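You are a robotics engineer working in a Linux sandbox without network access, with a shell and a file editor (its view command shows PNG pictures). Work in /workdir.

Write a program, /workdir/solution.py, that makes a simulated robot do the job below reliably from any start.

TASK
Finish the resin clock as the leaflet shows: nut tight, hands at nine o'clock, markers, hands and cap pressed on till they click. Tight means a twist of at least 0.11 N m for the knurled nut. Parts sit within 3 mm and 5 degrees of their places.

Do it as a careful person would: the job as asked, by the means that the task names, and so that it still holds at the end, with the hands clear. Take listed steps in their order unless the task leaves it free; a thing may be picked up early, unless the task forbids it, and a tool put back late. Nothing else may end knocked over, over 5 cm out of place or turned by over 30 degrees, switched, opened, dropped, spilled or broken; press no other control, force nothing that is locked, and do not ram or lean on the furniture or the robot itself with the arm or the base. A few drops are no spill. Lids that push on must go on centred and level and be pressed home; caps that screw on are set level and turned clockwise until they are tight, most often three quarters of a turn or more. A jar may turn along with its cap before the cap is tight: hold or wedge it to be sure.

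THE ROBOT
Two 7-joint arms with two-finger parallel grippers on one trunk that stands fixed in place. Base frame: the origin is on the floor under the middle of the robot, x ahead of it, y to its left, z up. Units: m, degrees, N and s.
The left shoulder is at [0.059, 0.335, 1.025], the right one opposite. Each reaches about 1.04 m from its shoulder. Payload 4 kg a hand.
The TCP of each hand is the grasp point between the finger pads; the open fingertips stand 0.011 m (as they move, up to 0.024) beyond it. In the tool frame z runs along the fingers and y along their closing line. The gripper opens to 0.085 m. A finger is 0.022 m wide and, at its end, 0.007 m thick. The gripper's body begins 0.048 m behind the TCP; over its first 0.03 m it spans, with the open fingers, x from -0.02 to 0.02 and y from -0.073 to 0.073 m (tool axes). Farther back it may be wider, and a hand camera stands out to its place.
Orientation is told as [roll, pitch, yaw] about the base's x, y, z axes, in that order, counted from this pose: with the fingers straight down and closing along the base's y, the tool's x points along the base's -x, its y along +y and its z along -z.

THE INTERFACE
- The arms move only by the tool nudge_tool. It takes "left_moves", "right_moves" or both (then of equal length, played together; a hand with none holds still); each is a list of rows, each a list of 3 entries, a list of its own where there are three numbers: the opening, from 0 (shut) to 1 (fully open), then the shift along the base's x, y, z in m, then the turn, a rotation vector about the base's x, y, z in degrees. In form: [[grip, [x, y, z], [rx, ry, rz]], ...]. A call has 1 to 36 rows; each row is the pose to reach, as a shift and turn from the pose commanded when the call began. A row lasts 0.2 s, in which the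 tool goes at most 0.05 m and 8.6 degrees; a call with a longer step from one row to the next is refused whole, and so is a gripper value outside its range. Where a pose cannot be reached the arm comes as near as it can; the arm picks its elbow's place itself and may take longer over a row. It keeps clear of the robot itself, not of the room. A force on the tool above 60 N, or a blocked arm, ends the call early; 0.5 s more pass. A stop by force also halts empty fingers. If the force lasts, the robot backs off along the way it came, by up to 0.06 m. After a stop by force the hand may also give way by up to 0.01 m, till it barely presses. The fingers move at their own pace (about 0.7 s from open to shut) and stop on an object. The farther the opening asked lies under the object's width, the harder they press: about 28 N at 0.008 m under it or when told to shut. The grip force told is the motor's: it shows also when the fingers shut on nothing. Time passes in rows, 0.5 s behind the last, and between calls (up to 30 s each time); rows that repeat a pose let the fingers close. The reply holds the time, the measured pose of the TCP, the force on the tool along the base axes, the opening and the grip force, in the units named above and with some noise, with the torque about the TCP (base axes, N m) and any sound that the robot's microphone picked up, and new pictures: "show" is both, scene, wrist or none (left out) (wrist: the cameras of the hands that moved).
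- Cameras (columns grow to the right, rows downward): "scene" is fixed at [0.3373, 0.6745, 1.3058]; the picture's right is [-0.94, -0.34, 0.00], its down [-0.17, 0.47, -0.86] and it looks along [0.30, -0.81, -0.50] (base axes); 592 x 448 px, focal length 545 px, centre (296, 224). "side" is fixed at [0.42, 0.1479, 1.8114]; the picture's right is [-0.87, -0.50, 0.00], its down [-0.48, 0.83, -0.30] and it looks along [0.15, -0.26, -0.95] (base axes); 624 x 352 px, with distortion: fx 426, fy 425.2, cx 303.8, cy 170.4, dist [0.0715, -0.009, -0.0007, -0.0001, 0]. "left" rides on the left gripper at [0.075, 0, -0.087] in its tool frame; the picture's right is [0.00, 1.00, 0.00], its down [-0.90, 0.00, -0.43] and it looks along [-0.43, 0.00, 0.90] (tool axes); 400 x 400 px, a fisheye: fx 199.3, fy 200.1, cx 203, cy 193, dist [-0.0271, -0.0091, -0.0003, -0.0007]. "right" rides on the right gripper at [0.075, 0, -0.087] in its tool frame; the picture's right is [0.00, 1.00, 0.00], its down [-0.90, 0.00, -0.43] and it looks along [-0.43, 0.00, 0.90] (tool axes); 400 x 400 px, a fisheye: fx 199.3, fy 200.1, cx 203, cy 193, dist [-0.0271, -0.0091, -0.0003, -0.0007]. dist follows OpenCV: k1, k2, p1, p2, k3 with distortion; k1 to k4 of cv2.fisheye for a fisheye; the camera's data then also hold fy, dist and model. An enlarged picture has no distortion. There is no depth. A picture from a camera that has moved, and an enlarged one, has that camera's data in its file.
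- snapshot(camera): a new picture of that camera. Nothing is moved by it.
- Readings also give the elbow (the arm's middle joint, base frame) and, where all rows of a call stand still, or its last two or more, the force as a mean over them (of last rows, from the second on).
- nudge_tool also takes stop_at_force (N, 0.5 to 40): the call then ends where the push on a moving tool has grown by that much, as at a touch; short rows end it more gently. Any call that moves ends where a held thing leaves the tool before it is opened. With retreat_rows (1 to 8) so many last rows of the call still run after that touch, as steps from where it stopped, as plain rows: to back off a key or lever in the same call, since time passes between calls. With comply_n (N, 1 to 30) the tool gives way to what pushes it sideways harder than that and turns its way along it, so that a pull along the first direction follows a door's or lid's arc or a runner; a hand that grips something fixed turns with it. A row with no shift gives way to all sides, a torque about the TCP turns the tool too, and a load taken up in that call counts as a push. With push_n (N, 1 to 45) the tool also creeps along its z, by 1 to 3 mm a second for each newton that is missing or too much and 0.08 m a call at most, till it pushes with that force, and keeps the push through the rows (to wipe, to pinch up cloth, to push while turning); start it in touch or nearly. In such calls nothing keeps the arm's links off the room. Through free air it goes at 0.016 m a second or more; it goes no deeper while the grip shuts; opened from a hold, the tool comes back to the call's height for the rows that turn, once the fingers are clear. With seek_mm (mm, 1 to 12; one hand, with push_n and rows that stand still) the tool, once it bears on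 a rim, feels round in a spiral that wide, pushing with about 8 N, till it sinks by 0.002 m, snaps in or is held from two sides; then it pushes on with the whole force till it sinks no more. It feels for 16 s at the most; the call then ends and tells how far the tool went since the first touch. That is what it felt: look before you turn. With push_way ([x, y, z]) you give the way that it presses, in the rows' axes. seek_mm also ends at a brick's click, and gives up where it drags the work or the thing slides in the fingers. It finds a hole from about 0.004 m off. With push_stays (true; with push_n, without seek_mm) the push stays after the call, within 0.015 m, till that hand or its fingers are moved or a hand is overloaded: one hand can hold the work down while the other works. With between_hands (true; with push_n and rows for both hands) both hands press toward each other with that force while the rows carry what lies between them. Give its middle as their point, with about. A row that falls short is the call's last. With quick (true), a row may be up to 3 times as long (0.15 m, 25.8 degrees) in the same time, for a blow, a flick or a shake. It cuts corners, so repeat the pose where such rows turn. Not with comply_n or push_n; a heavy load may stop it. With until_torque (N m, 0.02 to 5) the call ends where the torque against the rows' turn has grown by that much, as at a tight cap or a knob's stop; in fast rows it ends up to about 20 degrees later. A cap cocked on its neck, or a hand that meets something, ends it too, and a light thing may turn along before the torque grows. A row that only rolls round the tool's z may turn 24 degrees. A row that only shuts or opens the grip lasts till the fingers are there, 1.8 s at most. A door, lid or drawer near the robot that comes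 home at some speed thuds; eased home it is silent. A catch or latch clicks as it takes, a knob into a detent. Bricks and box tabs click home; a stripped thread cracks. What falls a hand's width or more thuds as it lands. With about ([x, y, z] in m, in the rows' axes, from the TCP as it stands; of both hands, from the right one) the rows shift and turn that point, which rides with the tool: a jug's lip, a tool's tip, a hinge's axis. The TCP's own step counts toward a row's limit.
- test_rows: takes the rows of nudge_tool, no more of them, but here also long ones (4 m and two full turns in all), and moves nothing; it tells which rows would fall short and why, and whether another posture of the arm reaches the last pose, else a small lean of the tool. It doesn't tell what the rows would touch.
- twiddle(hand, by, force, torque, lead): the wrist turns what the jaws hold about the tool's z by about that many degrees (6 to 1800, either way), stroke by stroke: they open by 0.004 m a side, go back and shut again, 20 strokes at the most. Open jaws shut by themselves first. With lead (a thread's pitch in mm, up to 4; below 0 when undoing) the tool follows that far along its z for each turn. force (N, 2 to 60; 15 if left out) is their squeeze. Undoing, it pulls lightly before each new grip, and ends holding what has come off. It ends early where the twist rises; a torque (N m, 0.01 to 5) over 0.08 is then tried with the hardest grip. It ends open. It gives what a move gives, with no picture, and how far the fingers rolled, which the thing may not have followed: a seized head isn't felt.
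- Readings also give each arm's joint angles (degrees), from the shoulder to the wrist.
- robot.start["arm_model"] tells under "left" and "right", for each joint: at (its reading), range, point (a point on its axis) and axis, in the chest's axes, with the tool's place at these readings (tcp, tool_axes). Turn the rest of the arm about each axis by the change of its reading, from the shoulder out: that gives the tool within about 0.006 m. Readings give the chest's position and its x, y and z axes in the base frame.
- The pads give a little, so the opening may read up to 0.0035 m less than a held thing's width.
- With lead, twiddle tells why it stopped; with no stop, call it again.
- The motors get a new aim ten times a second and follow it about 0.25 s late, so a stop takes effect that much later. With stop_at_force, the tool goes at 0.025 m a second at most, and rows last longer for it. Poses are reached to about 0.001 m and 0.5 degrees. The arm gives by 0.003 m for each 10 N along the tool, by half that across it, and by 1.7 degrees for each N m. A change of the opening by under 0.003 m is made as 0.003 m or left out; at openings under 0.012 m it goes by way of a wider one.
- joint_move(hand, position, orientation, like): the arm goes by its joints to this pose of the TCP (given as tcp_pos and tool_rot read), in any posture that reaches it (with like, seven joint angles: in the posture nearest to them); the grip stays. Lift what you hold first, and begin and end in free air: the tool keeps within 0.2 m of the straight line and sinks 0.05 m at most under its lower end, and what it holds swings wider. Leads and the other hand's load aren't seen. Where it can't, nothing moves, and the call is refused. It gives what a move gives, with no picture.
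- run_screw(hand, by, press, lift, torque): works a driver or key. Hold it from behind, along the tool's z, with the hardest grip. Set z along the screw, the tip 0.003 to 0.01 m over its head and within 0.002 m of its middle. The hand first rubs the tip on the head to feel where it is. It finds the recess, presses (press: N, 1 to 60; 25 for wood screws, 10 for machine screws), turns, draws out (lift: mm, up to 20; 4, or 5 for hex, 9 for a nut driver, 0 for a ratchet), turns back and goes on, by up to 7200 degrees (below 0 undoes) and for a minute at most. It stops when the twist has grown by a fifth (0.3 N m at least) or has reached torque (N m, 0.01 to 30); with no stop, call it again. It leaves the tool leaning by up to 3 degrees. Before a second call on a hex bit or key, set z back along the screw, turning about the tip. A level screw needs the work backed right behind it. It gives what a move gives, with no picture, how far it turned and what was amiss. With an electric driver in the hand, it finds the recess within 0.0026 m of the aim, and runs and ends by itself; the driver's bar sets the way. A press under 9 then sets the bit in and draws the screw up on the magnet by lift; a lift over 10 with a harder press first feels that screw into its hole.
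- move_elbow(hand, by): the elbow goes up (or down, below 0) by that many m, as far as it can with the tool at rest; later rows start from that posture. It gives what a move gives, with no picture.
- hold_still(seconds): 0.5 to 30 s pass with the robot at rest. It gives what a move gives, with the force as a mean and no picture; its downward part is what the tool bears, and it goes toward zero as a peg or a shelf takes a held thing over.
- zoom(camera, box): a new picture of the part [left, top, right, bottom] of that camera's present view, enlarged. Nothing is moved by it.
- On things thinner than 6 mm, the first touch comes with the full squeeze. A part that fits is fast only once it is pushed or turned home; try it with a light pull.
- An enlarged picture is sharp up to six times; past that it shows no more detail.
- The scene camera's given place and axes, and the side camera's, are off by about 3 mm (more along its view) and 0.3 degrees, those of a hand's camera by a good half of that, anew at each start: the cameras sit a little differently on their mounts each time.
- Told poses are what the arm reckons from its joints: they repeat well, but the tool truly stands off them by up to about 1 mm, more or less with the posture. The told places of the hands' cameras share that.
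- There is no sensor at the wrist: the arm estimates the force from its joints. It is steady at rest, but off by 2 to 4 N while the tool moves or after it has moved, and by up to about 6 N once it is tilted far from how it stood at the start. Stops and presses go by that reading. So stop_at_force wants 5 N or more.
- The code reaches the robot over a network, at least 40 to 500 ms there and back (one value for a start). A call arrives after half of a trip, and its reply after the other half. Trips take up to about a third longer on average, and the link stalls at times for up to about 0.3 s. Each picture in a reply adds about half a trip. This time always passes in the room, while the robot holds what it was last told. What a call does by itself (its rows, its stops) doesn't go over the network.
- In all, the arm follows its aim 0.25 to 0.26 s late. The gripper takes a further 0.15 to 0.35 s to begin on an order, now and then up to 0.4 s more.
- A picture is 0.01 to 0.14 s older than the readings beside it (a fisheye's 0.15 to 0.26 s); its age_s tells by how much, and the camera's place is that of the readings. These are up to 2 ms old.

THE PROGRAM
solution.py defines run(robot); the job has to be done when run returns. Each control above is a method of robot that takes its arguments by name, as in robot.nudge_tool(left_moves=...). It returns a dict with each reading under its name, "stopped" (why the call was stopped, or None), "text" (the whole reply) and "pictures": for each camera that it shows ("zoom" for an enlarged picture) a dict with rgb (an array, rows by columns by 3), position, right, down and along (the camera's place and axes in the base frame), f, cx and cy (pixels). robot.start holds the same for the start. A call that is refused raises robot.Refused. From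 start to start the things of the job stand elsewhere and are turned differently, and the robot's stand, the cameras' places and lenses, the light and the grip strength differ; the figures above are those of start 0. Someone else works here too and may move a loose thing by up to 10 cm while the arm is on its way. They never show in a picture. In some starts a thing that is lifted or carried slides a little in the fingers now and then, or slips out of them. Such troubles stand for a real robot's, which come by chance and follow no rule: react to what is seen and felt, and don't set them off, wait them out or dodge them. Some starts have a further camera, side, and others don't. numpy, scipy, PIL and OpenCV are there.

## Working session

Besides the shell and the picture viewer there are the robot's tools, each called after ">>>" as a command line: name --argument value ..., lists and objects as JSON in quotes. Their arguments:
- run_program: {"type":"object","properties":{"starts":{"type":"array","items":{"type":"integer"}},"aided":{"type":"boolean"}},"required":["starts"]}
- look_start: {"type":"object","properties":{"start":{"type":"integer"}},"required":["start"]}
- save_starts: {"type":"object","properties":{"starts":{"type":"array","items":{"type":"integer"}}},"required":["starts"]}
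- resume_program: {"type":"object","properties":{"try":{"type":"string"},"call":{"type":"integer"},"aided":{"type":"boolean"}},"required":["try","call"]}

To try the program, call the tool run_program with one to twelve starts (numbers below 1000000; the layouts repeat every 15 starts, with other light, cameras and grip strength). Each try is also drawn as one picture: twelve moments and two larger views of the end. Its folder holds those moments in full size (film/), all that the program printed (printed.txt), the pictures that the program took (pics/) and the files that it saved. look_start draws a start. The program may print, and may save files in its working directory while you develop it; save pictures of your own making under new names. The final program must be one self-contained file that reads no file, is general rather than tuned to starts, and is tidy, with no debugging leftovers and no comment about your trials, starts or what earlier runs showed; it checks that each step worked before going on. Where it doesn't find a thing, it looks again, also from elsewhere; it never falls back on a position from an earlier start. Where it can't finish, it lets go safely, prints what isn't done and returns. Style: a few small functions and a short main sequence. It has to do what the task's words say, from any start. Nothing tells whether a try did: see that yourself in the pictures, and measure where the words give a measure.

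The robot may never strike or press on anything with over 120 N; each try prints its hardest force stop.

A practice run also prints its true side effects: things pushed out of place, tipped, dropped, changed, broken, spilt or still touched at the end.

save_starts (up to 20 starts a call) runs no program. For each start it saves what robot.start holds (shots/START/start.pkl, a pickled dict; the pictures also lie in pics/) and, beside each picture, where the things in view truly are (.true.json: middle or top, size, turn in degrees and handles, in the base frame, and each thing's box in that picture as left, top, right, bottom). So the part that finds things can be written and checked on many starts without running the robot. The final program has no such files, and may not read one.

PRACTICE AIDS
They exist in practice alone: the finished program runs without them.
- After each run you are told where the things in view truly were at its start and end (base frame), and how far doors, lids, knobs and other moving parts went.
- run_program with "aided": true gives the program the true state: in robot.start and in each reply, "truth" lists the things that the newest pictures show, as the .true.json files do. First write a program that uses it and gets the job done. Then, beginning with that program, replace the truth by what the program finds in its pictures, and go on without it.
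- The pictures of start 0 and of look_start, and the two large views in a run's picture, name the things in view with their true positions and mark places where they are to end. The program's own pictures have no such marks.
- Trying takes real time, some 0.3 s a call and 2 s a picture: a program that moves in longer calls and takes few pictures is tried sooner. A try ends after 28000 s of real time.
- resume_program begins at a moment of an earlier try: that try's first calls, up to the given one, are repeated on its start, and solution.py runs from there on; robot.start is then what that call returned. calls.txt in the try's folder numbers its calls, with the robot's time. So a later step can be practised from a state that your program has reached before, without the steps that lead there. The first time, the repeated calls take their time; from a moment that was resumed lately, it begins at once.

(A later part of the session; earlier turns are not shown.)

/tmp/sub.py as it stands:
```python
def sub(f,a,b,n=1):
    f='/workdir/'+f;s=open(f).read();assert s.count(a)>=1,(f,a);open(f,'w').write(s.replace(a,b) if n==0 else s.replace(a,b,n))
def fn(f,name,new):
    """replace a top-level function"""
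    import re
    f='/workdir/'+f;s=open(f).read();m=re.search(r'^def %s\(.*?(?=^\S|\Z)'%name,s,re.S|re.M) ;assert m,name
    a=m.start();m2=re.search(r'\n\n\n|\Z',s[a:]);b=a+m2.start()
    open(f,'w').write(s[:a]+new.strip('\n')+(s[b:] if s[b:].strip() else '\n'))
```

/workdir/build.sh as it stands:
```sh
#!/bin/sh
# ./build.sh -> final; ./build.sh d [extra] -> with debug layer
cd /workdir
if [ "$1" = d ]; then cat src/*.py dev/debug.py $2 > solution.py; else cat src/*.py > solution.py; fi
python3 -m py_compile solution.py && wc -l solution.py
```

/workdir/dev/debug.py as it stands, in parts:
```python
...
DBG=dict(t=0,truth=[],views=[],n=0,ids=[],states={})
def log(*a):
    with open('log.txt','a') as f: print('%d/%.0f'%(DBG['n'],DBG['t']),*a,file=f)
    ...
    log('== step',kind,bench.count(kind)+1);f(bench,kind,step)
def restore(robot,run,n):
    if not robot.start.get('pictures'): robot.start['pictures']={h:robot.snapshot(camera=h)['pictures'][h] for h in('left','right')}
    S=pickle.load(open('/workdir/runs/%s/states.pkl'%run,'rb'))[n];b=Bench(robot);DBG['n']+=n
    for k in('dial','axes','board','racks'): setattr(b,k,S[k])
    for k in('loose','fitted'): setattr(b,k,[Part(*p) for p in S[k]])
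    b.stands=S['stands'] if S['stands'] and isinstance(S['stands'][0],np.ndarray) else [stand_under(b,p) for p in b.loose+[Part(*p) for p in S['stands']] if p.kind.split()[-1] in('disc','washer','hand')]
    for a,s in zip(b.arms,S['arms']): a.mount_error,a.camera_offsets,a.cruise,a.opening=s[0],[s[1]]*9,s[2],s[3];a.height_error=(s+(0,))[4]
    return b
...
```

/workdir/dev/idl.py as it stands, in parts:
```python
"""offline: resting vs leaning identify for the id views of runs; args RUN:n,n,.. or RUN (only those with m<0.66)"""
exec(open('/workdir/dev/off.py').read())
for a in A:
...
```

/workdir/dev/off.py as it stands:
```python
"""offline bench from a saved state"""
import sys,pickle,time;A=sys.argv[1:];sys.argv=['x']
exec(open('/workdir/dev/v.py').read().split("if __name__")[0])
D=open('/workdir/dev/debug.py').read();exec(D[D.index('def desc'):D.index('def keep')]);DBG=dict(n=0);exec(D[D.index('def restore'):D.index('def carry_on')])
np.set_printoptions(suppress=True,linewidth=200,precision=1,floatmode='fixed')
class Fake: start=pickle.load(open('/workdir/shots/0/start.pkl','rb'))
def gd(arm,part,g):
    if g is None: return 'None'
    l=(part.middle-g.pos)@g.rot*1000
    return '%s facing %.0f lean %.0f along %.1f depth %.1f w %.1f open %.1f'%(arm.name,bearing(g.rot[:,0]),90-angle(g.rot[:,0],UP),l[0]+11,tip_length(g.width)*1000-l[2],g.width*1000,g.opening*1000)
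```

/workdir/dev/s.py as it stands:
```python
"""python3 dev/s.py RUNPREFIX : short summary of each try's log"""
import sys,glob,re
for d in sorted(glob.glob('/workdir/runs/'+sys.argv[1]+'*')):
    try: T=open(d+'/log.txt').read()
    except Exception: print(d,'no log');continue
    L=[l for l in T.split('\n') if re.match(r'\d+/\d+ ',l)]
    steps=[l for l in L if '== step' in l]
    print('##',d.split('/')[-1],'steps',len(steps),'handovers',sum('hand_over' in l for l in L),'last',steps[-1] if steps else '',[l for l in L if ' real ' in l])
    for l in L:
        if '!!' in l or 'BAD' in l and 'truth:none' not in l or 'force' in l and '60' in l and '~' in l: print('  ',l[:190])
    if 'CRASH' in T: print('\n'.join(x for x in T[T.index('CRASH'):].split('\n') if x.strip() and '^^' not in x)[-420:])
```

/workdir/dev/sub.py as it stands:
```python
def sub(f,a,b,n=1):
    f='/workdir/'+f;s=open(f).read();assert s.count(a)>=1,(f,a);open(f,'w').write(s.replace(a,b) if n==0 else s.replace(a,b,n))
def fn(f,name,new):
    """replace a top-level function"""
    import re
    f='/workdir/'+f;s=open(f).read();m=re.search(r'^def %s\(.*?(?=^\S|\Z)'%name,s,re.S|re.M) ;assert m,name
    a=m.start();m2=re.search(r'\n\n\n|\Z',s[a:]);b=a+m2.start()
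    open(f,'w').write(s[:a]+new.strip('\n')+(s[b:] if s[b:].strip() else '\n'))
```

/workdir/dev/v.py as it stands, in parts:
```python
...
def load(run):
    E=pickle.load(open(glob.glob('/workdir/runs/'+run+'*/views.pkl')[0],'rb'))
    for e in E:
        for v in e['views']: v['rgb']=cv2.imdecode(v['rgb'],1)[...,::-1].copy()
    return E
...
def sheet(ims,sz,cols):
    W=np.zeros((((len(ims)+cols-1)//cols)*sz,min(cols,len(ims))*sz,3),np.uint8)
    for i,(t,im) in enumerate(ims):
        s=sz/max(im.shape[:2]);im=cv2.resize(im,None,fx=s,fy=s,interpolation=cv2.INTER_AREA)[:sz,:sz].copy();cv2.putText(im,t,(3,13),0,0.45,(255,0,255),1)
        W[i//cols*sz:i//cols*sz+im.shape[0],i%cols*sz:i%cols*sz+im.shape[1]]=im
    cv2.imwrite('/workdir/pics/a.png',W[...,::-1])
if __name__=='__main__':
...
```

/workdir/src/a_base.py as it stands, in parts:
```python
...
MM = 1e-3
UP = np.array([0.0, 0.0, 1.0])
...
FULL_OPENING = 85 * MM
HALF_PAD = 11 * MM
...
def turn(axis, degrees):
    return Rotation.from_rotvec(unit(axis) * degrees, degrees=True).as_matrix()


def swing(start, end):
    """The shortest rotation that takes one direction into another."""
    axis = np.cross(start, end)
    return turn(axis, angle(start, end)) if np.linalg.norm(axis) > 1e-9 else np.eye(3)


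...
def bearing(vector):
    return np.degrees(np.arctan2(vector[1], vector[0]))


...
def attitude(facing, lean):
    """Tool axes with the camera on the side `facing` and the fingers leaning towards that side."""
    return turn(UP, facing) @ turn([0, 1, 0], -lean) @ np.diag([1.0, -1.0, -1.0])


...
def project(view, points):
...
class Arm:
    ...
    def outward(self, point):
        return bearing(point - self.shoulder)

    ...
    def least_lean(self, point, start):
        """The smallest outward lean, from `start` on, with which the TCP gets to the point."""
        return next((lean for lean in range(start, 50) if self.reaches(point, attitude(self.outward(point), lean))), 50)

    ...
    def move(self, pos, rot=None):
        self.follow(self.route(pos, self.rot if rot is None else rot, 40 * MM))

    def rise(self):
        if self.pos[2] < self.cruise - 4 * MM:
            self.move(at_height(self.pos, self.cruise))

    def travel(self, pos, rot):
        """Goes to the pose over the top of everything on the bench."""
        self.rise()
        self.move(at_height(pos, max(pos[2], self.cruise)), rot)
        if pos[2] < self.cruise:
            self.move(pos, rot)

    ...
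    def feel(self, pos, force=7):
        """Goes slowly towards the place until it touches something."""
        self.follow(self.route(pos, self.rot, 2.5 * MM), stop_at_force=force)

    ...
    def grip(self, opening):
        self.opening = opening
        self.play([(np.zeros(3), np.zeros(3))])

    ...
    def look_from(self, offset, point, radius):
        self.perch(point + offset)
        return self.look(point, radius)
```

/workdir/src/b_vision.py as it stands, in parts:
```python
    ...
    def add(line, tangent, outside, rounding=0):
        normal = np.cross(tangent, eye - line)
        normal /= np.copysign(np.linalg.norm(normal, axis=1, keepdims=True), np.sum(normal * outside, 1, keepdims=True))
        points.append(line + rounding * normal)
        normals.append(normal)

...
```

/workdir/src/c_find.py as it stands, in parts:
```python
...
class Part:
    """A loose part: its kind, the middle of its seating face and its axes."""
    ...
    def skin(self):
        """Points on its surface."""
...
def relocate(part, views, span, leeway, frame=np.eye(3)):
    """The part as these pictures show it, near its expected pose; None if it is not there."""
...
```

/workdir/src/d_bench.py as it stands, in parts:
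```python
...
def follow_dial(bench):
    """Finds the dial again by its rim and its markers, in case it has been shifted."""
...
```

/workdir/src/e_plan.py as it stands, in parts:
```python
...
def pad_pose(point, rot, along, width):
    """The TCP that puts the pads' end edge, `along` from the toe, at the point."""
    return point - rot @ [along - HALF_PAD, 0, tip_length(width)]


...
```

>>> run_program --starts '[33,34,36,39,42,44]' --aided true

```text
start 33: the program ran to its end; ended at 1996 s after 865 calls; force stops 0; side effects: none; picture: runs/033_start33/film.png
truly, at the start (base frame, m): centre disc middle [0.785, 0.23, 0.762], turned -90.0 degrees; brass washer middle [0.785, 0.3, 0.761], turned -90.0 degrees; brass marker middle [0.655, -0.402, 0.75], turned -29.0 degrees; brass marker middle [0.589, -0.351, 0.762], turned -151.0 degrees; brass marker middle [0.601, -0.237, 0.762], turned 92.0 degrees; brass marker middle [0.574, -0.148, 0.762], turned -21.0 degrees; white marker middle [0.695, 0.225, 0.765], turned -90.0 degrees; white marker middle [0.695, 0.275, 0.765], turned -90.0 degrees; white marker middle [0.737, 0.294, 0.759], turned -168.0 degrees; white marker middle [0.654, 0.431, 0.747], turned 46.0 degrees; white marker middle [0.536, 0.235, 0.749], turned 99.0 degrees; white marker middle [0.591, 0.258, 0.759], turned -52.0 degrees; white marker middle [0.564, 0.302, 0.759], turned -54.0 degrees; white marker middle [0.606, 0.398, 0.759], turned -102.0 degrees; knurled nut middle [0.789, 0.443, 0.744], turned 14.0 degrees; hour hand middle [0.705, -0.224, 0.763], turned 90.0 degrees
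truly, at the end (base frame, m): centre disc middle [0.73, 0.019, 0.776], turned -106.0 degrees; brass washer middle [0.73, 0.02, 0.78], turned -110.0 degrees; brass marker middle [0.838, 0.02, 0.776], turned 56.0 degrees; brass marker middle [0.73, -0.088, 0.776], turned -129.0 degrees; brass marker middle [0.622, 0.02, 0.776], turned 124.0 degrees; brass marker middle [0.73, 0.128, 0.776], turned -141.0 degrees; white marker middle [0.824, 0.074, 0.775], turned -100.0 degrees; white marker middle [0.784, 0.113, 0.775], turned -102.0 degrees; white marker middle [0.636, -0.034, 0.775], turned 89.0 degrees; white marker middle [0.676, 0.113, 0.775], turned 46.0 degrees; white marker middle [0.637, 0.074, 0.775], turned 9.0 degrees; white marker middle [0.823, -0.034, 0.776], turned 84.0 degrees; white marker middle [0.784, -0.074, 0.775], turned 91.0 degrees; white marker middle [0.676, -0.074, 0.776], turned 93.0 degrees; knurled nut middle [0.73, 0.02, 0.785], turned 142.0 degrees; hour hand middle [0.729, 0.042, 0.793], turned -86.0 degrees

start 34: the program ran to its end; ended at 1676 s after 859 calls; force stops 0; side effects: none; picture: runs/033_start34/film.png
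truly, at the start (base frame, m): centre disc middle [0.785, 0.13, 0.762], turned -90.0 degrees; brass washer middle [0.785, 0.2, 0.761], turned -90.0 degrees; brass marker middle [0.533, -0.396, 0.75], turned 91.0 degrees; brass marker middle [0.582, -0.363, 0.762], turned -108.0 degrees; brass marker middle [0.568, -0.306, 0.762], turned -17.0 degrees; brass marker middle [0.655, -0.256, 0.762], turned 67.0 degrees; white marker middle [0.695, 0.125, 0.765], turned -90.0 degrees; white marker middle [0.721, 0.171, 0.759], turned -63.0 degrees; white marker middle [0.695, 0.225, 0.765], turned -90.0 degrees; white marker middle [0.725, 0.278, 0.759], turned 57.0 degrees; white marker middle [0.665, 0.091, 0.759], turned 31.0 degrees; white marker middle [0.542, 0.137, 0.749], turned -69.0 degrees; white marker middle [0.584, 0.204, 0.759], turned 8.0 degrees; white marker middle [0.598, 0.241, 0.759], turned -22.0 degrees; knurled nut middle [0.785, 0.265, 0.756], turned -90.0 degrees; hour hand middle [0.705, -0.324, 0.763], turned 90.0 degrees
truly, at the end (base frame, m): centre disc middle [0.731, -0.08, 0.776], turned -104.0 degrees; brass washer middle [0.73, -0.08, 0.78], turned -123.0 degrees; brass marker middle [0.73, 0.028, 0.776], turned -51.0 degrees; brass marker middle [0.838, -0.08, 0.776], turned -87.0 degrees; brass marker middle [0.73, -0.188, 0.776], turned -8.0 degrees; brass marker middle [0.622, -0.08, 0.776], turned 84.0 degrees; white marker middle [0.676, 0.014, 0.775], turned -100.0 degrees; white marker middle [0.637, -0.026, 0.775], turned 140.0 degrees; white marker middle [0.784, 0.014, 0.775], turned -104.0 degrees; white marker middle [0.637, -0.134, 0.775], turned 124.0 degrees; white marker middle [0.676, -0.173, 0.775], turned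 119.0 degrees; white marker middle [0.824, -0.026, 0.775], turned 179.0 degrees; white marker middle [0.824, -0.134, 0.775], turned 90.0 degrees; white marker middle [0.784, -0.173, 0.775], turned 115.0 degrees; knurled nut middle [0.73, -0.08, 0.785], turned -133.0 degrees; hour hand middle [0.73, -0.058, 0.793], turned -90.0 degrees

start 36: the program ran to its end; ended at 1816 s after 842 calls; force stops 0; side effects: none; picture: runs/033_start36/film.png
truly, at the start (base frame, m): centre disc middle [0.785, 0.03, 0.762], turned -90.0 degrees; brass washer middle [0.785, 0.1, 0.761], turned -90.0 degrees; brass marker middle [0.56, -0.548, 0.762], turned -132.0 degrees; brass marker middle [0.573, -0.503, 0.762], turned 175.0 degrees; brass marker middle [0.557, -0.431, 0.762], turned -110.0 degrees; brass marker middle [0.568, -0.309, 0.762], turned 61.0 degrees; white marker middle [0.695, 0.025, 0.765], turned -90.0 degrees; white marker middle [0.673, 0.063, 0.759], turned 98.0 degrees; white marker middle [0.665, 0.122, 0.759], turned -61.0 degrees; white marker middle [0.695, 0.175, 0.765], turned -90.0 degrees; white marker middle [0.535, -0.044, 0.749], turned -102.0 degrees; white marker middle [0.656, 0.04, 0.759], turned -69.0 degrees; white marker middle [0.604, 0.113, 0.759], turned -94.0 degrees; white marker middle [0.58, 0.203, 0.759], turned 100.0 degrees; knurled nut middle [0.757, 0.196, 0.756], turned -159.0 degrees; hour hand middle [0.705, -0.424, 0.763], turned 90.0 degrees
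truly, at the end (base frame, m): centre disc middle [0.731, -0.181, 0.776], turned -108.0 degrees; brass washer middle [0.731, -0.18, 0.78], turned -130.0 degrees; brass marker middle [0.73, -0.072, 0.776], turned -88.0 degrees; brass marker middle [0.622, -0.18, 0.776], turned -151.0 degrees; brass marker middle [0.73, -0.288, 0.776], turned -95.0 degrees; brass marker middle [0.838, -0.18, 0.776], turned 69.0 degrees; white marker middle [0.637, -0.126, 0.775], turned -103.0 degrees; white marker middle [0.824, -0.126, 0.775], turned 175.0 degrees; white marker middle [0.676, -0.274, 0.775], turned 130.0 degrees; white marker middle [0.676, -0.087, 0.775], turned -110.0 degrees; white marker middle [0.784, -0.087, 0.775], turned -40.0 degrees; white marker middle [0.637, -0.234, 0.775], turned 135.0 degrees; white marker middle [0.824, -0.234, 0.775], turned 92.0 degrees; white marker middle [0.784, -0.274, 0.775], turned 97.0 degrees; knurled nut middle [0.73, -0.18, 0.785], turned 153.0 degrees; hour hand middle [0.73, -0.158, 0.793], turned -89.0 degrees

start 39: the program ran to its end; ended at 1501 s after 799 calls; force stops 0; side effects: none; picture: runs/033_start39/film.png
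truly, at the start (base frame, m): centre disc middle [0.785, 0.13, 0.762], turned -90.0 degrees; brass washer middle [0.785, 0.2, 0.761], turned -90.0 degrees; brass marker middle [0.553, -0.453, 0.762], turned 167.0 degrees; brass marker middle [0.56, -0.416, 0.762], turned 75.0 degrees; brass marker middle [0.553, -0.341, 0.762], turned 9.0 degrees; brass marker middle [0.607, -0.243, 0.762], turned -71.0 degrees; white marker middle [0.695, 0.125, 0.765], turned -90.0 degrees; white marker middle [0.66, 0.153, 0.759], turned -14.0 degrees; white marker middle [0.727, 0.204, 0.759], turned -90.0 degrees; white marker middle [0.669, 0.317, 0.759], turned -169.0 degrees; white marker middle [0.521, 0.08, 0.747], turned 139.0 degrees; white marker middle [0.54, 0.152, 0.75], turned -79.0 degrees; white marker middle [0.63, 0.225, 0.765], turned -90.0 degrees; white marker middle [0.625, 0.339, 0.747], turned -136.0 degrees; knurled nut middle [0.784, 0.293, 0.756], turned -126.0 degrees; hour hand middle [0.705, -0.324, 0.763], turned 90.0 degrees
truly, at the end (base frame, m): centre disc middle [0.731, -0.08, 0.776], turned -104.0 degrees; brass washer middle [0.73, -0.08, 0.78], turned -120.0 degrees; brass marker middle [0.622, -0.08, 0.776], turned -156.0 degrees; brass marker middle [0.838, -0.08, 0.776], turned 64.0 degrees; brass marker middle [0.73, -0.188, 0.776], turned 22.0 degrees; brass marker middle [0.73, 0.028, 0.776], turned -12.0 degrees; white marker middle [0.676, 0.014, 0.775], turned -100.0 degrees; white marker middle [0.636, -0.026, 0.775], turned 98.0 degrees; white marker middle [0.636, -0.134, 0.775], turned 89.0 degrees; white marker middle [0.676, -0.173, 0.775], turned 85.0 degrees; white marker middle [0.784, -0.173, 0.775], turned -68.0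 degrees; white marker middle [0.824, -0.026, 0.775], turned -171.0 degrees; white marker middle [0.784, 0.014, 0.775], turned -103.0 degrees; white marker middle [0.823, -0.134, 0.775], turned 118.0 degrees; knurled nut middle [0.73, -0.08, 0.785], turned -173.0 degrees; hour hand middle [0.73, -0.058, 0.793], turned -90.0 degrees

start 42: the program ran to its end; ended at 1816 s after 822 calls; force stops 0; side effects: none; picture: runs/033_start42/film.png
truly, at the start (base frame, m): centre disc middle [0.785, 0.13, 0.762], turned -90.0 degrees; brass washer middle [0.785, 0.2, 0.761], turned -90.0 degrees; brass marker middle [0.633, -0.466, 0.762], turned 2.0 degrees; brass marker middle [0.593, -0.357, 0.762], turned -165.0 degrees; brass marker middle [0.591, -0.314, 0.762], turned -114.0 degrees; brass marker middle [0.629, -0.246, 0.762], turned 2.0 degrees; white marker middle [0.695, 0.125, 0.765], turned -90.0 degrees; white marker middle [0.657, 0.163, 0.759], turned -49.0 degrees; white marker middle [0.695, 0.225, 0.765], turned -90.0 degrees; white marker middle [0.744, 0.242, 0.759], turned -126.0 degrees; white marker middle [0.61, 0.073, 0.759], turned -69.0 degrees; white marker middle [0.599, 0.156, 0.759], turned -44.0 degrees; white marker middle [0.63, 0.225, 0.765], turned -90.0 degrees; white marker middle [0.577, 0.241, 0.759], turned -99.0 degrees; knurled nut middle [0.686, 0.361, 0.744], turned 85.0 degrees; hour hand middle [0.705, -0.324, 0.763], turned 90.0 degrees
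truly, at the end (base frame, m): centre disc middle [0.731, -0.08, 0.776], turned -104.0 degrees; brass washer middle [0.731, -0.08, 0.78], turned -123.0 degrees; brass marker middle [0.622, -0.08, 0.776], turned 109.0 degrees; brass marker middle [0.838, -0.08, 0.776], turned -144.0 degrees; brass marker middle [0.73, -0.188, 0.776], turned -104.0 degrees; brass marker middle [0.73, 0.028, 0.776], turned -71.0 degrees; white marker middle [0.637, -0.026, 0.775], turned -104.0 degrees; white marker middle [0.824, -0.026, 0.775], turned 115.0 degrees; white marker middle [0.676, 0.014, 0.775], turned -108.0 degrees; white marker middle [0.637, -0.134, 0.775], turned 99.0 degrees; white marker middle [0.676, -0.173, 0.775], turned 120.0 degrees; white marker middle [0.824, -0.134, 0.775], turned 123.0 degrees; white marker middle [0.784, 0.014, 0.775], turned -104.0 degrees; white marker middle [0.784, -0.173, 0.775], turned 90.0 degrees; knurled nut middle [0.73, -0.08, 0.785], turned 38.0 degrees; hour hand middle [0.731, -0.058, 0.793], turned -91.0 degrees

start 44: the program ran to its end; ended at 1565 s after 779 calls; force stops 0; side effects: none; picture: runs/033_start44/film.png
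truly, at the start (base frame, m): centre disc middle [0.785, 0.23, 0.762], turned -90.0 degrees; brass washer middle [0.785, 0.3, 0.761], turned -90.0 degrees; brass marker middle [0.581, -0.376, 0.762], turned 81.0 degrees; brass marker middle [0.556, -0.305, 0.762], turned -159.0 degrees; brass marker middle [0.606, -0.252, 0.762], turned 6.0 degrees; brass marker middle [0.575, -0.197, 0.762], turned -169.0 degrees; white marker middle [0.695, 0.225, 0.765], turned -90.0 degrees; white marker middle [0.695, 0.275, 0.765], turned -90.0 degrees; white marker middle [0.695, 0.325, 0.765], turned -90.0 degrees; white marker middle [0.671, 0.392, 0.759], turned -117.0 degrees; white marker middle [0.536, 0.164, 0.747], turned -173.0 degrees; white marker middle [0.579, 0.304, 0.759], turned -57.0 degrees; white marker middle [0.63, 0.325, 0.765], turned -90.0 degrees; white marker middle [0.616, 0.446, 0.749], turned 49.0 degrees; knurled nut middle [0.734, 0.344, 0.756], turned -39.0 degrees; hour hand middle [0.705, -0.224, 0.763], turned 90.0 degrees
truly, at the end (base frame, m): centre disc middle [0.731, 0.02, 0.776], turned -105.0 degrees; brass washer middle [0.73, 0.02, 0.78], turned -112.0 degrees; brass marker middle [0.622, 0.02, 0.776], turned 116.0 degrees; brass marker middle [0.73, -0.088, 0.776], turned -142.0 degrees; brass marker middle [0.73, 0.128, 0.776], turned 43.0 degrees; brass marker middle [0.838, 0.02, 0.776], turned -159.0 degrees; white marker middle [0.637, 0.074, 0.775], turned -105.0 degrees; white marker middle [0.676, 0.114, 0.775], turned -104.0 degrees; white marker middle [0.824, 0.074, 0.775], turned -107.0 degrees; white marker middle [0.637, -0.034, 0.775], turned 127.0 degrees; white marker middle [0.824, -0.034, 0.775], turned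 -109.0 degrees; white marker middle [0.784, -0.074, 0.775], turned 122.0 degrees; white marker middle [0.784, 0.114, 0.775], turned -106.0 degrees; white marker middle [0.676, -0.074, 0.775], turned -66.0 degrees; knurled nut middle [0.73, 0.02, 0.785], turned -79.0 degrees; hour hand middle [0.731, 0.042, 0.793], turned -92.0 degrees
```

```bash
cd /workdir; cat > dev/sum.sh <<'E'
python3 /workdir/dev/s.py $1 | grep -v 'relocate minute hand.*knurled nut\|injected drop' | sed 's/; the commanded pose is now the measured one//; s/; trying again//' | cut -c1-170
E
sh dev/sum.sh 033
```

```text
## 033_start33 steps 16 handovers 8 last 758/1771 == step hour hand 1 ['865/1996 real 2139 s, cpu 82, rss 316']
   189/372 !! brass marker: the brass marker has moved
   863/1990 !! Stopped: the hour hand could not be set to 9. Not fitted: hour hand, minute hand, cap.
## 033_start34 steps 18 handovers 7 last 797/1570 == step cap 1 ['859/1676 real 1849 s, cpu 85, rss 318']
   579/1006 !! white marker: the fingers met something on their way to the white marker
   858/1672 !! The clock is finished.
## 033_start36 steps 18 handovers 6 last 812/1760 == step cap 1 ['842/1816 real 2028 s, cpu 94, rss 319']
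   841/1812 !! The clock is finished.
## 033_start39 steps 18 handovers 6 last 757/1437 == step cap 1 ['799/1501 real 1741 s, cpu 78, rss 322']
   489/799 !! white marker: the white marker has moved
   798/1498 !! The clock is finished.
## 033_start42 steps 18 handovers 6 last 788/1752 == step cap 1 ['822/1816 real 1978 s, cpu 82, rss 317']
   246/467 !! brass marker: stopped in row 3 (right hand): the held thing left the tool
   713/1602 !! hour hand: stopped in row 3 (right hand): the held thing left the tool
   821/1812 !! The clock is finished.
## 033_start44 steps 18 handovers 4 last 749/1512 == step cap 1 ['779/1564 real 1745 s, cpu 82, rss 318']
   778/1560 !! The clock is finished.
```

```bash
cd /workdir; awk -F/ '$1>=758' runs/033_start33/log.txt | cut -c1-170; for s in 34 36 39 42 44; do echo == $s; awk '/== step hour/{p=1} p' runs/033_start$s/log.txt | grep 'relocate .* hand \[ *7[23]\|pop\|press 26\|mate' | cut -c1-130; done
```

```text
758/1771 dial now [730.9  18.5 774.3] yaw -0.3
758/1771 == step hour hand 1
758/1771 pick right hour hand [ 705.2 -200.9  760.4]U m0.73 yaw-90.2 twist -100 lean 23 open 28 rise 1.0 
762/1783   relocate hour hand [ 704.8 -201.3  760.5]U m0.69 yaw-90.3 shift [-0.4 -0.4  0.1] turn 0.0 truth: err[-0.3  0.1  0.7] tilt0
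765/1791   take right off [-0.2  0.2 -0.3] w17.9 F [-0.7  1.1  2.0]
769/1802   seat [729.4  20.0 774.3] shift [-1.5  1.5 -0.0] m0.66
770/1802   relocate hour hand [757.2  -3.6 819.3]U m0.67 yaw89.5 shift [-0.1  0.7  0.2] turn 2.0 truth: err[-0.6  0.7  0.7] tilt1
774/1812   mate tries 1 at [ 0.6  0.2 16.9] lean 22
785/1835   press 26 excess 1.7 
790/1845     ~ nudge_tool heard: snap
792/1848   press 33 excess 0.5 clicked
795/1852   relocate hour hand [729.8  20.6 789.9]U m0.65 yaw93.9 shift [-0.2  0.5  0.0] turn 0.0 truth: err[-0.7  1.1  0.4] tilt0
801/1866   take right off [-0.4  0.1  0.4] w17.9 F [-1.2  0.6  1.1]
812/1888   press 26 excess 0.6 clicked
815/1892   relocate hour hand [729.6  20.7 789.9]U m0.65 yaw94.0 shift [-0.3  0.5  0.0] turn 0.0 truth: err[-1.0  1.1  0.4] tilt0
821/1906   take right off [-0.2  0.1 -0.5] w17.9 F [0.8 1.0 1.3]
832/1928   press 26 excess 0.4 clicked
835/1932   relocate hour hand [729.3  20.2 789.9]U m0.64 yaw93.2 shift [-0.6  0.1  0.0] turn 0.0 truth: err[-0.9  0.7  0.4] tilt0
841/1946   take right off [ 0.6  0.3 -1.0] w17.9 F [-2.3  0.9  0.7]
852/1969   press 26 excess 0.5 clicked
855/1972   relocate hour hand [729.3  20.5 789.9]U m0.64 yaw93.3 shift [-0.6  0.4  0.0] turn 0.0 truth: err[-1.0  1.0  0.4] tilt0
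861/1986   take right off [-0.2  0.2 -0.4] w17.9 F [1.0 1.4 1.5]
863/1990 !! Stopped: the hour hand could not be set to 9. Not fitted: hour hand, minute hand, cap.
865/1996 real 2139 s, cpu 82, rss 316
== 34
757/1502   mate tries 1 at [ 0.2  0.5 17.9] lean 15
768/1522   press 26 excess 0.3 clicked
771/1525   relocate hour hand [729.7 -79.6 789.2]U m0.61 yaw89.9 shift [-0.1 -0.2  0.0] turn 0.0 truth: err[-0.3  0.9 -0.3] tilt0
785/1551   mate tries 1 at [ 0.9 -0.1 24.8] lean 14
794/1567   press 26 excess 0.4 clicked
797/1570   relocate minute hand [729.5 -79.8 796.7]U m0.66 yaw0.0 shift [-0.8  0.0  0.0] turn 0.0 truth:knurled nut err[-0.5  0.2 
849/1657   mate tries 1 at [ 0.0 -0.2 31.5] lean 16
858/1672   press 26 excess 0.2 clicked
== 36
772/1685   mate tries 1 at [-0.0  0.6 21.8] lean 13
783/1707   press 26 excess 0.5 clicked
786/1711   relocate hour hand [ 729.6 -180.7  789.2]U m0.63 yaw90.7 shift [-0.8 -0.1  0.0] turn 0.0 truth: err[-0.7 -0.2 -0.3] til
800/1740   mate tries 1 at [ 1.0  0.1 23.8] lean 14
809/1757   press 26 excess 0.7 clicked
812/1760   relocate minute hand [ 729.6 -181.2  796.6]U m0.66 yaw-1.4 shift [-1.1 -0.0  0.0] turn 0.0 truth:knurled nut err[-0.4 -
832/1796   mate tries 1 at [ 0.3 -0.2 31.3] lean 16
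841/1812   press 26 excess 0.2 clicked
== 39
717/1371   mate tries 1 at [ 0.4  0.8 18.4] lean 14
728/1390   press 26 excess 0.2 clicked
731/1394   relocate hour hand [728.8 -79.3 788.7]U m0.64 yaw90.2 shift [-0.7 -0.5  0.0] turn 0.0 truth: err[-1.3  1.2 -0.8] tilt0
745/1419   mate tries 1 at [ 0.8  0.0 24.1] lean 15
754/1434   press 26 excess 0.1 clicked
757/1437   relocate minute hand [728.9 -79.3 796.2]U m0.67 yaw0.2 shift [-0.6  0.2  0.0] turn 0.0 truth:knurled nut err[-1.1  0.7 
789/1483   mate tries 4 at [-0.6  0.2 31.4] lean 19
798/1498   press 26 excess 0.1 clicked
== 42
736/1652   mate tries 1 at [ 0.5 -0.1 17.9] lean 37
747/1675   press 26 excess 0.5 clicked
750/1679   relocate hour hand [731.0 -79.0 789.7]U m0.62 yaw89.4 shift [-0.3  1.0  0.0] turn 0.0 truth: err[0.2 1.5 0.2] tilt0
776/1730   mate tries 4 at [-0.3  0.2 24.5] lean 15
785/1748   press 26 excess 0.4 clicked
788/1752   relocate minute hand [730.8 -79.0 797.2]U m0.69 yaw0.1 shift [0.3 0.2 0.0] turn 0.0 truth:knurled nut err[ 0.8  1.0 15.
812/1795   mate tries 2 at [ 0.1 -0.2 30.6] lean 18
821/1812   press 26 excess 0.3 clicked
== 44
703/1433   mate tries 1 at [ 0.4  0.4 17.8] lean 22
714/1453   press 26 excess 1.5 
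724/1468   relocate hour hand [729.8  20.0 789.2]U m0.65 yaw88.0 shift [-0.4 -0.0  0.0] turn 0.0 truth: err[-0.4  0.5 -0.3] tilt0
738/1494   mate tries 1 at [ 0.3 -0.2 24.9] lean 17
747/1510   press 26 excess 0.6 clicked
749/1512   relocate minute hand [730.1  20.0 796.7]U m0.66 yaw-0.1 shift [-0.3  0.1  0.0] turn 0.0 truth:knurled nut err[ 0.1  0.0
769/1545   mate tries 1 at [ 0.0 -0.2 33.2] lean 24
778/1560   press 26 excess 0.3 clicked
```

```bash
cd /workdir; awk -F/ '$1>=975 && $1<=1000' runs/028_start26/log.txt | cut -c1-140; cat > dev/e.py <<'E'
def experiment(robot):
    b=restore(robot,'033_start33',758);arm=b.arms[1];DBG['n']=795
    hand=Part('hour hand',np.array([.7298,.0206,.7899]),turn(UP,90))
    def see():
        arm.opening=FULL_OPENING
        v=arm.look_from([0,0,.2],hand.skin().mean(0),.08);return relocate(hand,[v],3*MM,(2,2,.1,.01,.01,5))
    found=see()
    for d in (-4,-4,8,-6):
        rot=attitude(bearing(found.rot[:,0])+(0),arm.least_lean(found.pos+found.rot[:,0]*.04+UP*.03,8)) 
        rot=swing(-UP,attitude(arm.outward(found.pos),arm.least_lean(found.pos+found.rot[:,0]*.04+UP*.03,8))[:,2])@attitude(bearing(found.rot[:,0]),0)
        pos=pad_pose(found.pos+found.rot[:,0]*.04-UP*.005,rot,HALF_PAD,.012)
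        arm.opening=.024;arm.travel(pos+UP*.02,rot);arm.feel(pos,8);arm.grip(.009)
        log('held w',arm.width*1000,np.array(arm.reading['right_contact_force']))
        p0,r0=arm.pos,arm.rot
        for s in (.5,1):
            arm.move(found.pos+turn(UP,d*s)@(p0-found.pos),turn(UP,d*s)@r0)
            log('turned',d*s,'F',np.array(arm.reading['right_contact_force']),'T',np.array(arm.reading['right_ft_torque'])*1000,'off',(arm.pos-(found.pos+turn(UP,d*s)@(p0-found.pos)))*1000)
        arm.grip(.024);arm.rise();found=see()
    follow_dial(b)
E
./build.sh d "dev/e.py"
```

```text
978/2054   press 33 excess 0.1 
985/2067   press 40 excess 0.1 
988/2070   relocate minute hand [ 730.2 -129.5  797.0]U m0.59 yaw9.0 shift [-0.4  0.0  0.0] turn 0.0 truth:knurled nut err[ 0.2  0.5 15.5] t
993/2080   take right off [-0.1 -0.2 -0.6] w17.9 F [-4.1  0.7  2.3]
998/2087   relocate minute hand [ 730.1 -129.6  797.0]U m0.60 yaw0.4 shift [-0.5 -0.1  0.0] turn 0.0 truth:knurled nut err[ 0.1  0.4 15.5] t
998/2087 == step cap 1
998/2087 pick right cap [ 834.8 -354.6  752.7]U m0.78 twist 0 lean 15 open 24 
1732 solution.py
```

>>> resume_program --try "033_start33" --call 795 --aided true

```text
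start 33: the program ran to its end; ended at 1853 s after 0 calls; force stops 0; side effects: none; picture: runs/034_start33/film.png
truly, at the start (base frame, m): centre disc middle [0.785, 0.23, 0.762], turned -90.0 degrees; brass washer middle [0.785, 0.3, 0.761], turned -90.0 degrees; brass marker middle [0.655, -0.402, 0.75], turned -29.0 degrees; brass marker middle [0.589, -0.351, 0.762], turned -151.0 degrees; brass marker middle [0.601, -0.237, 0.762], turned 92.0 degrees; brass marker middle [0.574, -0.148, 0.762], turned -21.0 degrees; white marker middle [0.695, 0.225, 0.765], turned -90.0 degrees; white marker middle [0.695, 0.275, 0.765], turned -90.0 degrees; white marker middle [0.737, 0.294, 0.759], turned -168.0 degrees; white marker middle [0.654, 0.431, 0.747], turned 46.0 degrees; white marker middle [0.536, 0.235, 0.749], turned 99.0 degrees; white marker middle [0.591, 0.258, 0.759], turned -52.0 degrees; white marker middle [0.564, 0.302, 0.759], turned -54.0 degrees; white marker middle [0.606, 0.398, 0.759], turned -102.0 degrees; knurled nut middle [0.789, 0.443, 0.744], turned 14.0 degrees; hour hand middle [0.705, -0.224, 0.763], turned 90.0 degrees
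truly, at the end (base frame, m): centre disc middle [0.73, 0.019, 0.776], turned -106.0 degrees; brass washer middle [0.73, 0.02, 0.78], turned -110.0 degrees; brass marker middle [0.838, 0.02, 0.776], turned 56.0 degrees; brass marker middle [0.73, -0.088, 0.776], turned -129.0 degrees; brass marker middle [0.622, 0.02, 0.776], turned 124.0 degrees; brass marker middle [0.73, 0.128, 0.776], turned -141.0 degrees; white marker middle [0.824, 0.074, 0.775], turned -100.0 degrees; white marker middle [0.784, 0.113, 0.775], turned -102.0 degrees; white marker middle [0.636, -0.034, 0.775], turned 89.0 degrees; white marker middle [0.676, 0.113, 0.775], turned 46.0 degrees; white marker middle [0.637, 0.074, 0.775], turned 9.0 degrees; white marker middle [0.824, -0.034, 0.776], turned 84.0 degrees; white marker middle [0.784, -0.074, 0.775], turned 91.0 degrees; white marker middle [0.676, -0.074, 0.776], turned 93.0 degrees; knurled nut middle [0.73, 0.02, 0.785], turned 142.0 degrees; hour hand middle [0.729, 0.042, 0.793], turned -86.0 degrees
```

```bash
cd /workdir; cut -c1-170 runs/034_start33/log.txt
```

```text
0/0 CRASH Traceback (most recent call last):
  File "solution.py", line 1697, in run
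    try: (globals().get('experiment') or _run)(Spy(robot))
         ~~~~~~~~~~~~~~~~~~~~~~~~~~~~~~~~~~~~~^^^^^^^^^^^^
  File "solution.py", line 1715, in experiment
    b=restore(robot,'033_start33',758);arm=b.arms[1];DBG['n']=795
  File "solution.py", line 1681, in restore
    S=pickle.load(open('/workdir/runs/%s/states.pkl'%run,'rb'))[n];b=Bench(robot);DBG['n']+=n
                                                                     ~~~~~^^^^^^^
  File "solution.py", line 743, in __init__
    self.arms = [Arm(robot, 'left'), Arm(robot, 'right')]
                 ~~~^^^^^^^^^^^^^^^
  File "solution.py", line 103, in __init__
    self.lens = robot.start['pictures'][name]
                ~~~~~~~~~~~~~~~~~~~~~~~^^^^^^
KeyError: 'left'

0/0 real 0 s, cpu 2, rss 84
```

```bash
cd /workdir; awk -F/ '$1>=940 && $1<=1030' runs/028_start26/log.txt | cut -c1-140; awk '/== step hour/{p=1} /== step minute/{p=0} p' runs/033_start44/log.txt | cut -c1-140; cat > /tmp/p.py <<'E'
exec(open('/workdir/dev/sub.py').read())
sub('dev/debug.py','''def restore(robot,run,n):
    if not robot.start.get('pictures'): robot.start['pictures']=''','''def restore(robot,run,n):
    if 'left_tcp_pos' not in robot.start: robot.start.update(robot.hold_still(seconds=.5))
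    if 'left' not in (robot.start.get('pictures') or {}): robot.start['pictures']=''')
E
python3 /tmp/p.py; ./build.sh d "dev/e.py"
```

```text
941/1982 identify [ 684.2 -300.9] minute hand [ 683.5 -301.4  754.3]U m0.64 yaw-115.7 truth:none
941/1982 stock done; missing []
941/1982 pick right minute hand [ 683.5 -301.4  754.3]U m0.64 yaw-115.7 twist -120 lean 15 open 28 
944/1989   relocate minute hand [ 684.1 -301.2  754.2]U m0.72 yaw-115.9 shift [ 0.6  0.3 -0.1] turn 0.0 truth:none
947/1996   take right off [-0.3  0.3  0.1] w17.9 F [-0.7  2.5  1.7]
953/2010   gauge [-0.0 -0.0 -2.2]
957/2015   seat [ 730.1 -129.4  774.0] shift [-0.3 -0.6 -0.0] m0.72
958/2015   relocate minute hand [ 707.7 -102.9  817.8]U m0.48 yaw1.6 shift [ 1.3  0.0 -0.0] turn 2.7 truth:none
962/2024   mate tries 1 at [ 0.5 -0.1 22.8] lean 13
971/2041   press 26 excess 0.0 
978/2054   press 33 excess 0.1 
985/2067   press 40 excess 0.1 
988/2070   relocate minute hand [ 730.2 -129.5  797.0]U m0.59 yaw9.0 shift [-0.4  0.0  0.0] turn 0.0 truth:knurled nut err[ 0.2  0.5 15.5] t
993/2080   take right off [-0.1 -0.2 -0.6] w17.9 F [-4.1  0.7  2.3]
998/2087   relocate minute hand [ 730.1 -129.6  797.0]U m0.60 yaw0.4 shift [-0.5 -0.1  0.0] turn 0.0 truth:knurled nut err[ 0.1  0.4 15.5] t
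998/2087 == step cap 1
998/2087 pick right cap [ 834.8 -354.6  752.7]U m0.78 twist 0 lean 15 open 24 
1001/2092   relocate cap [ 835.1 -354.9  752.6]U m0.91 shift [ 0.3 -0.3 -0.0] turn 0.0 truth:none
1004/2098   take right off [ 0.0 -0.4 -0.4] w14.1 F [ 0.9 -0.5  1.2]
1010/2111   gauge [-0.0 -0.0 -0.6]
1013/2115   seat [ 729.9 -129.4  774.0] shift [-0.5 -0.5  0.0] m0.54
1014/2115   relocate cap [ 699.8 -111.4  819.4]U m0.76 shift [-0.2 -0.1 -0.1] turn 1.7 truth:none
1018/2122   mate tries 1 at [ 0.2 -0.5 31.5] lean 16
1019/2124     ~ nudge_tool heard: snap
1027/2139   press 26 excess 0.2 clicked
1027/2139 !! The clock is finished.
1028/2143 real 2200 s, cpu 119, rss 317
687/1396 == step hour hand 1
687/1396 pick right hour hand [ 704.6 -201.7  760.3]U m0.73 yaw-90.3 twist -100 lean 24 open 28 rise 1.0 
691/1408   relocate hour hand [ 705.0 -201.8  760.4]U m0.69 yaw-90.2 shift [ 0.4 -0.1  0.1] turn 0.0 truth: err[-0.0 -0.3  1.0] tilt0
694/1414   take right off [-0.3 -0.8  0.9] w18.0 F [-0.1 -0.1  1.7]
698/1425   seat [729.8  19.7 773.7] shift [-0.5 -0.5 -0.0] m0.64
699/1425   relocate hour hand [756.6  -1.8 818.9]U m0.67 yaw89.0 shift [-0.1  0.8  0.1] turn 1.9 truth: err[-0.0  0.6  1.1] tilt1
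703/1433   mate tries 1 at [ 0.4  0.4 17.8] lean 22
714/1453   press 26 excess 1.5 
719/1462     ~ nudge_tool heard: snap
721/1465   press 33 excess 0.4 clicked
724/1468   relocate hour hand [729.8  20.0 789.2]U m0.65 yaw88.0 shift [-0.4 -0.0  0.0] turn 0.0 truth: err[-0.4  0.5 -0.3] tilt0
1733 solution.py
```

>>> resume_program --try "033_start33" --call 795 --aided true

```text
start 33: the program ran to its end; ended at 1949 s after 47 calls; force stops 0; side effects: none; picture: runs/035_start33/film.png
truly, at the start (base frame, m): centre disc middle [0.785, 0.23, 0.762], turned -90.0 degrees; brass washer middle [0.785, 0.3, 0.761], turned -90.0 degrees; brass marker middle [0.655, -0.402, 0.75], turned -29.0 degrees; brass marker middle [0.589, -0.351, 0.762], turned -151.0 degrees; brass marker middle [0.601, -0.237, 0.762], turned 92.0 degrees; brass marker middle [0.574, -0.148, 0.762], turned -21.0 degrees; white marker middle [0.695, 0.225, 0.765], turned -90.0 degrees; white marker middle [0.695, 0.275, 0.765], turned -90.0 degrees; white marker middle [0.737, 0.294, 0.759], turned -168.0 degrees; white marker middle [0.654, 0.431, 0.747], turned 46.0 degrees; white marker middle [0.536, 0.235, 0.749], turned 99.0 degrees; white marker middle [0.591, 0.258, 0.759], turned -52.0 degrees; white marker middle [0.564, 0.302, 0.759], turned -54.0 degrees; white marker middle [0.606, 0.398, 0.759], turned -102.0 degrees; knurled nut middle [0.789, 0.443, 0.744], turned 14.0 degrees; hour hand middle [0.705, -0.224, 0.763], turned 90.0 degrees
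truly, at the end (base frame, m): centre disc middle [0.73, 0.02, 0.776], turned -106.0 degrees; brass washer middle [0.73, 0.02, 0.78], turned -110.0 degrees; brass marker middle [0.838, 0.02, 0.776], turned 56.0 degrees; brass marker middle [0.73, -0.088, 0.776], turned -129.0 degrees; brass marker middle [0.622, 0.021, 0.776], turned 124.0 degrees; brass marker middle [0.731, 0.128, 0.776], turned -141.0 degrees; white marker middle [0.824, 0.074, 0.775], turned -100.0 degrees; white marker middle [0.785, 0.113, 0.775], turned -102.0 degrees; white marker middle [0.636, -0.033, 0.775], turned 89.0 degrees; white marker middle [0.677, 0.114, 0.775], turned 46.0 degrees; white marker middle [0.637, 0.075, 0.775], turned 9.0 degrees; white marker middle [0.823, -0.034, 0.776], turned 84.0 degrees; white marker middle [0.784, -0.074, 0.775], turned 90.0 degrees; white marker middle [0.676, -0.073, 0.776], turned 93.0 degrees; knurled nut middle [0.73, 0.02, 0.785], turned 142.0 degrees; hour hand middle [0.728, 0.042, 0.793], turned -86.0 degrees
```

```bash
cd /workdir; cut -c1-170 runs/035_start33/log.txt
```

```text
1/0     ~ snapshot taken
2/0     ~ snapshot taken
797/1856   relocate hour hand [729.4  20.4 789.9]U m0.64 yaw94.0 shift [-0.4 -0.2  0.0] turn 0.0 truth: err[-1.1  0.9  0.4] tilt0
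801/1867 held w 12.8 [1.5 3.0 1.0]
802/1868 turned -2.0 F [0.0 0.9 2.8] T [ -30.0 -140.0  190.0] off [-0.8  0.1 -0.1]
803/1870 turned -4 F [-4.1 -0.2  2.6] T [-100.0 -170.0  400.0] off [-1.8 -0.0 -0.2]
807/1876   relocate hour hand [729.5  20.3 789.9]U m0.64 yaw90.9 shift [-0.3 -0.3  0.0] turn 0.0 truth: err[-0.9  0.8  0.4] tilt0
811/1887 held w 12.8 [1.4 0.1 1.5]
812/1889 turned -2.0 F [0.9 0.6 1.3] T [-200.0   30.0  140.0] off [-0.9 -0.0  0.0]
813/1890     ~ nudge_tool heard: pop
813/1890 turned -4 F [-0.2  1.2  0.4] T [-140.0  -70.0  -60.0] off [-0.3  0.2 -0.2]
814/1892     ~ nudge_tool heard: snap
817/1897   relocate hour hand [729.8  20.4 789.9]U m0.64 yaw87.3 shift [-0.0 -0.2  0.0] turn 0.0 truth: err[-0.2  0.9  0.4] tilt0
821/1908 held w 12.8 [ 1.4 -0.7  0.9]
822/1909     ~ nudge_tool heard: pop
822/1909 turned 4.0 F [1.9 1.1 2.0] T [-260.0  -50.0   90.0] off [-0.2  0.0 -0.3]
823/1911 turned 8 F [ 3.7 -0.5  0.5] T [-150.0  200.0  120.0] off [ 0.2  0.3 -0.4]
824/1912     ~ nudge_tool heard: snap
827/1918   relocate hour hand [729.0  20.5 789.9]U m0.61 yaw94.6 shift [-0.8 -0.1  0.0] turn 0.0 truth: err[-0.8  0.9  0.4] tilt0
831/1928 held w 12.8 [1.9 1.1 2.5]
832/1930 turned -3.0 F [-2.2 -0.9  2.2] T [-150.0 -100.0  300.0] off [-1.2  0.3  0.1]
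833/1932 turned -6 F [-6.6 -0.2  2.6] T [-460.0  -90.0  300.0] off [-1.8  0.7  0.3]
837/1939   relocate hour hand [729.6  21.0 789.9]U m0.62 yaw94.3 shift [-0.2  0.4  0.0] turn 0.0 truth: err[-0.1  1.4  0.4] tilt0
840/1948 dial now [730.8  18.9 774.3] yaw -0.6
840/1948 real 79 s, cpu 4, rss 130
```

```bash
cd /workdir; cat > /tmp/t7.py <<'E'
exec(open('/workdir/dev/off.py').read())
ims=[]
for run,ns in (('028_start26',(927,941,958,988)),('028_start32',(701,)),('030_start31',(571,))):
    seen=set()
    for e in load(run):
        if e['n'] in ns and e['tag'] in('id','re') and e['n'] not in seen and e['part']:
            seen.add(e['n']);p=Part(*e['part'])
            for v in e['views']:
                c=project(v,p.middle);r=int(np.linalg.norm(project(v,p.middle+v['right']*.028)-c))
                im=cv2.getRectSubPix(v['rgb'],(2*r,2*r),tuple(map(float,c)));im=cv2.resize(im,(330,330),interpolation=cv2.INTER_CUBIC)
                cv2.putText(im,'%s %d'%(run[-2:],e['n']),(3,14),0,.5,(0,255,0),1);ims.append(im)
ims+=[ims[0]*0]*(-len(ims)%5)
cv2.imwrite('/workdir/pics/a.png',np.vstack([np.hstack(ims[i:i+5]) for i in range(0,len(ims),5)])[...,::-1])
E
python3 /tmp/t7.py
```

```text
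(no output)
```

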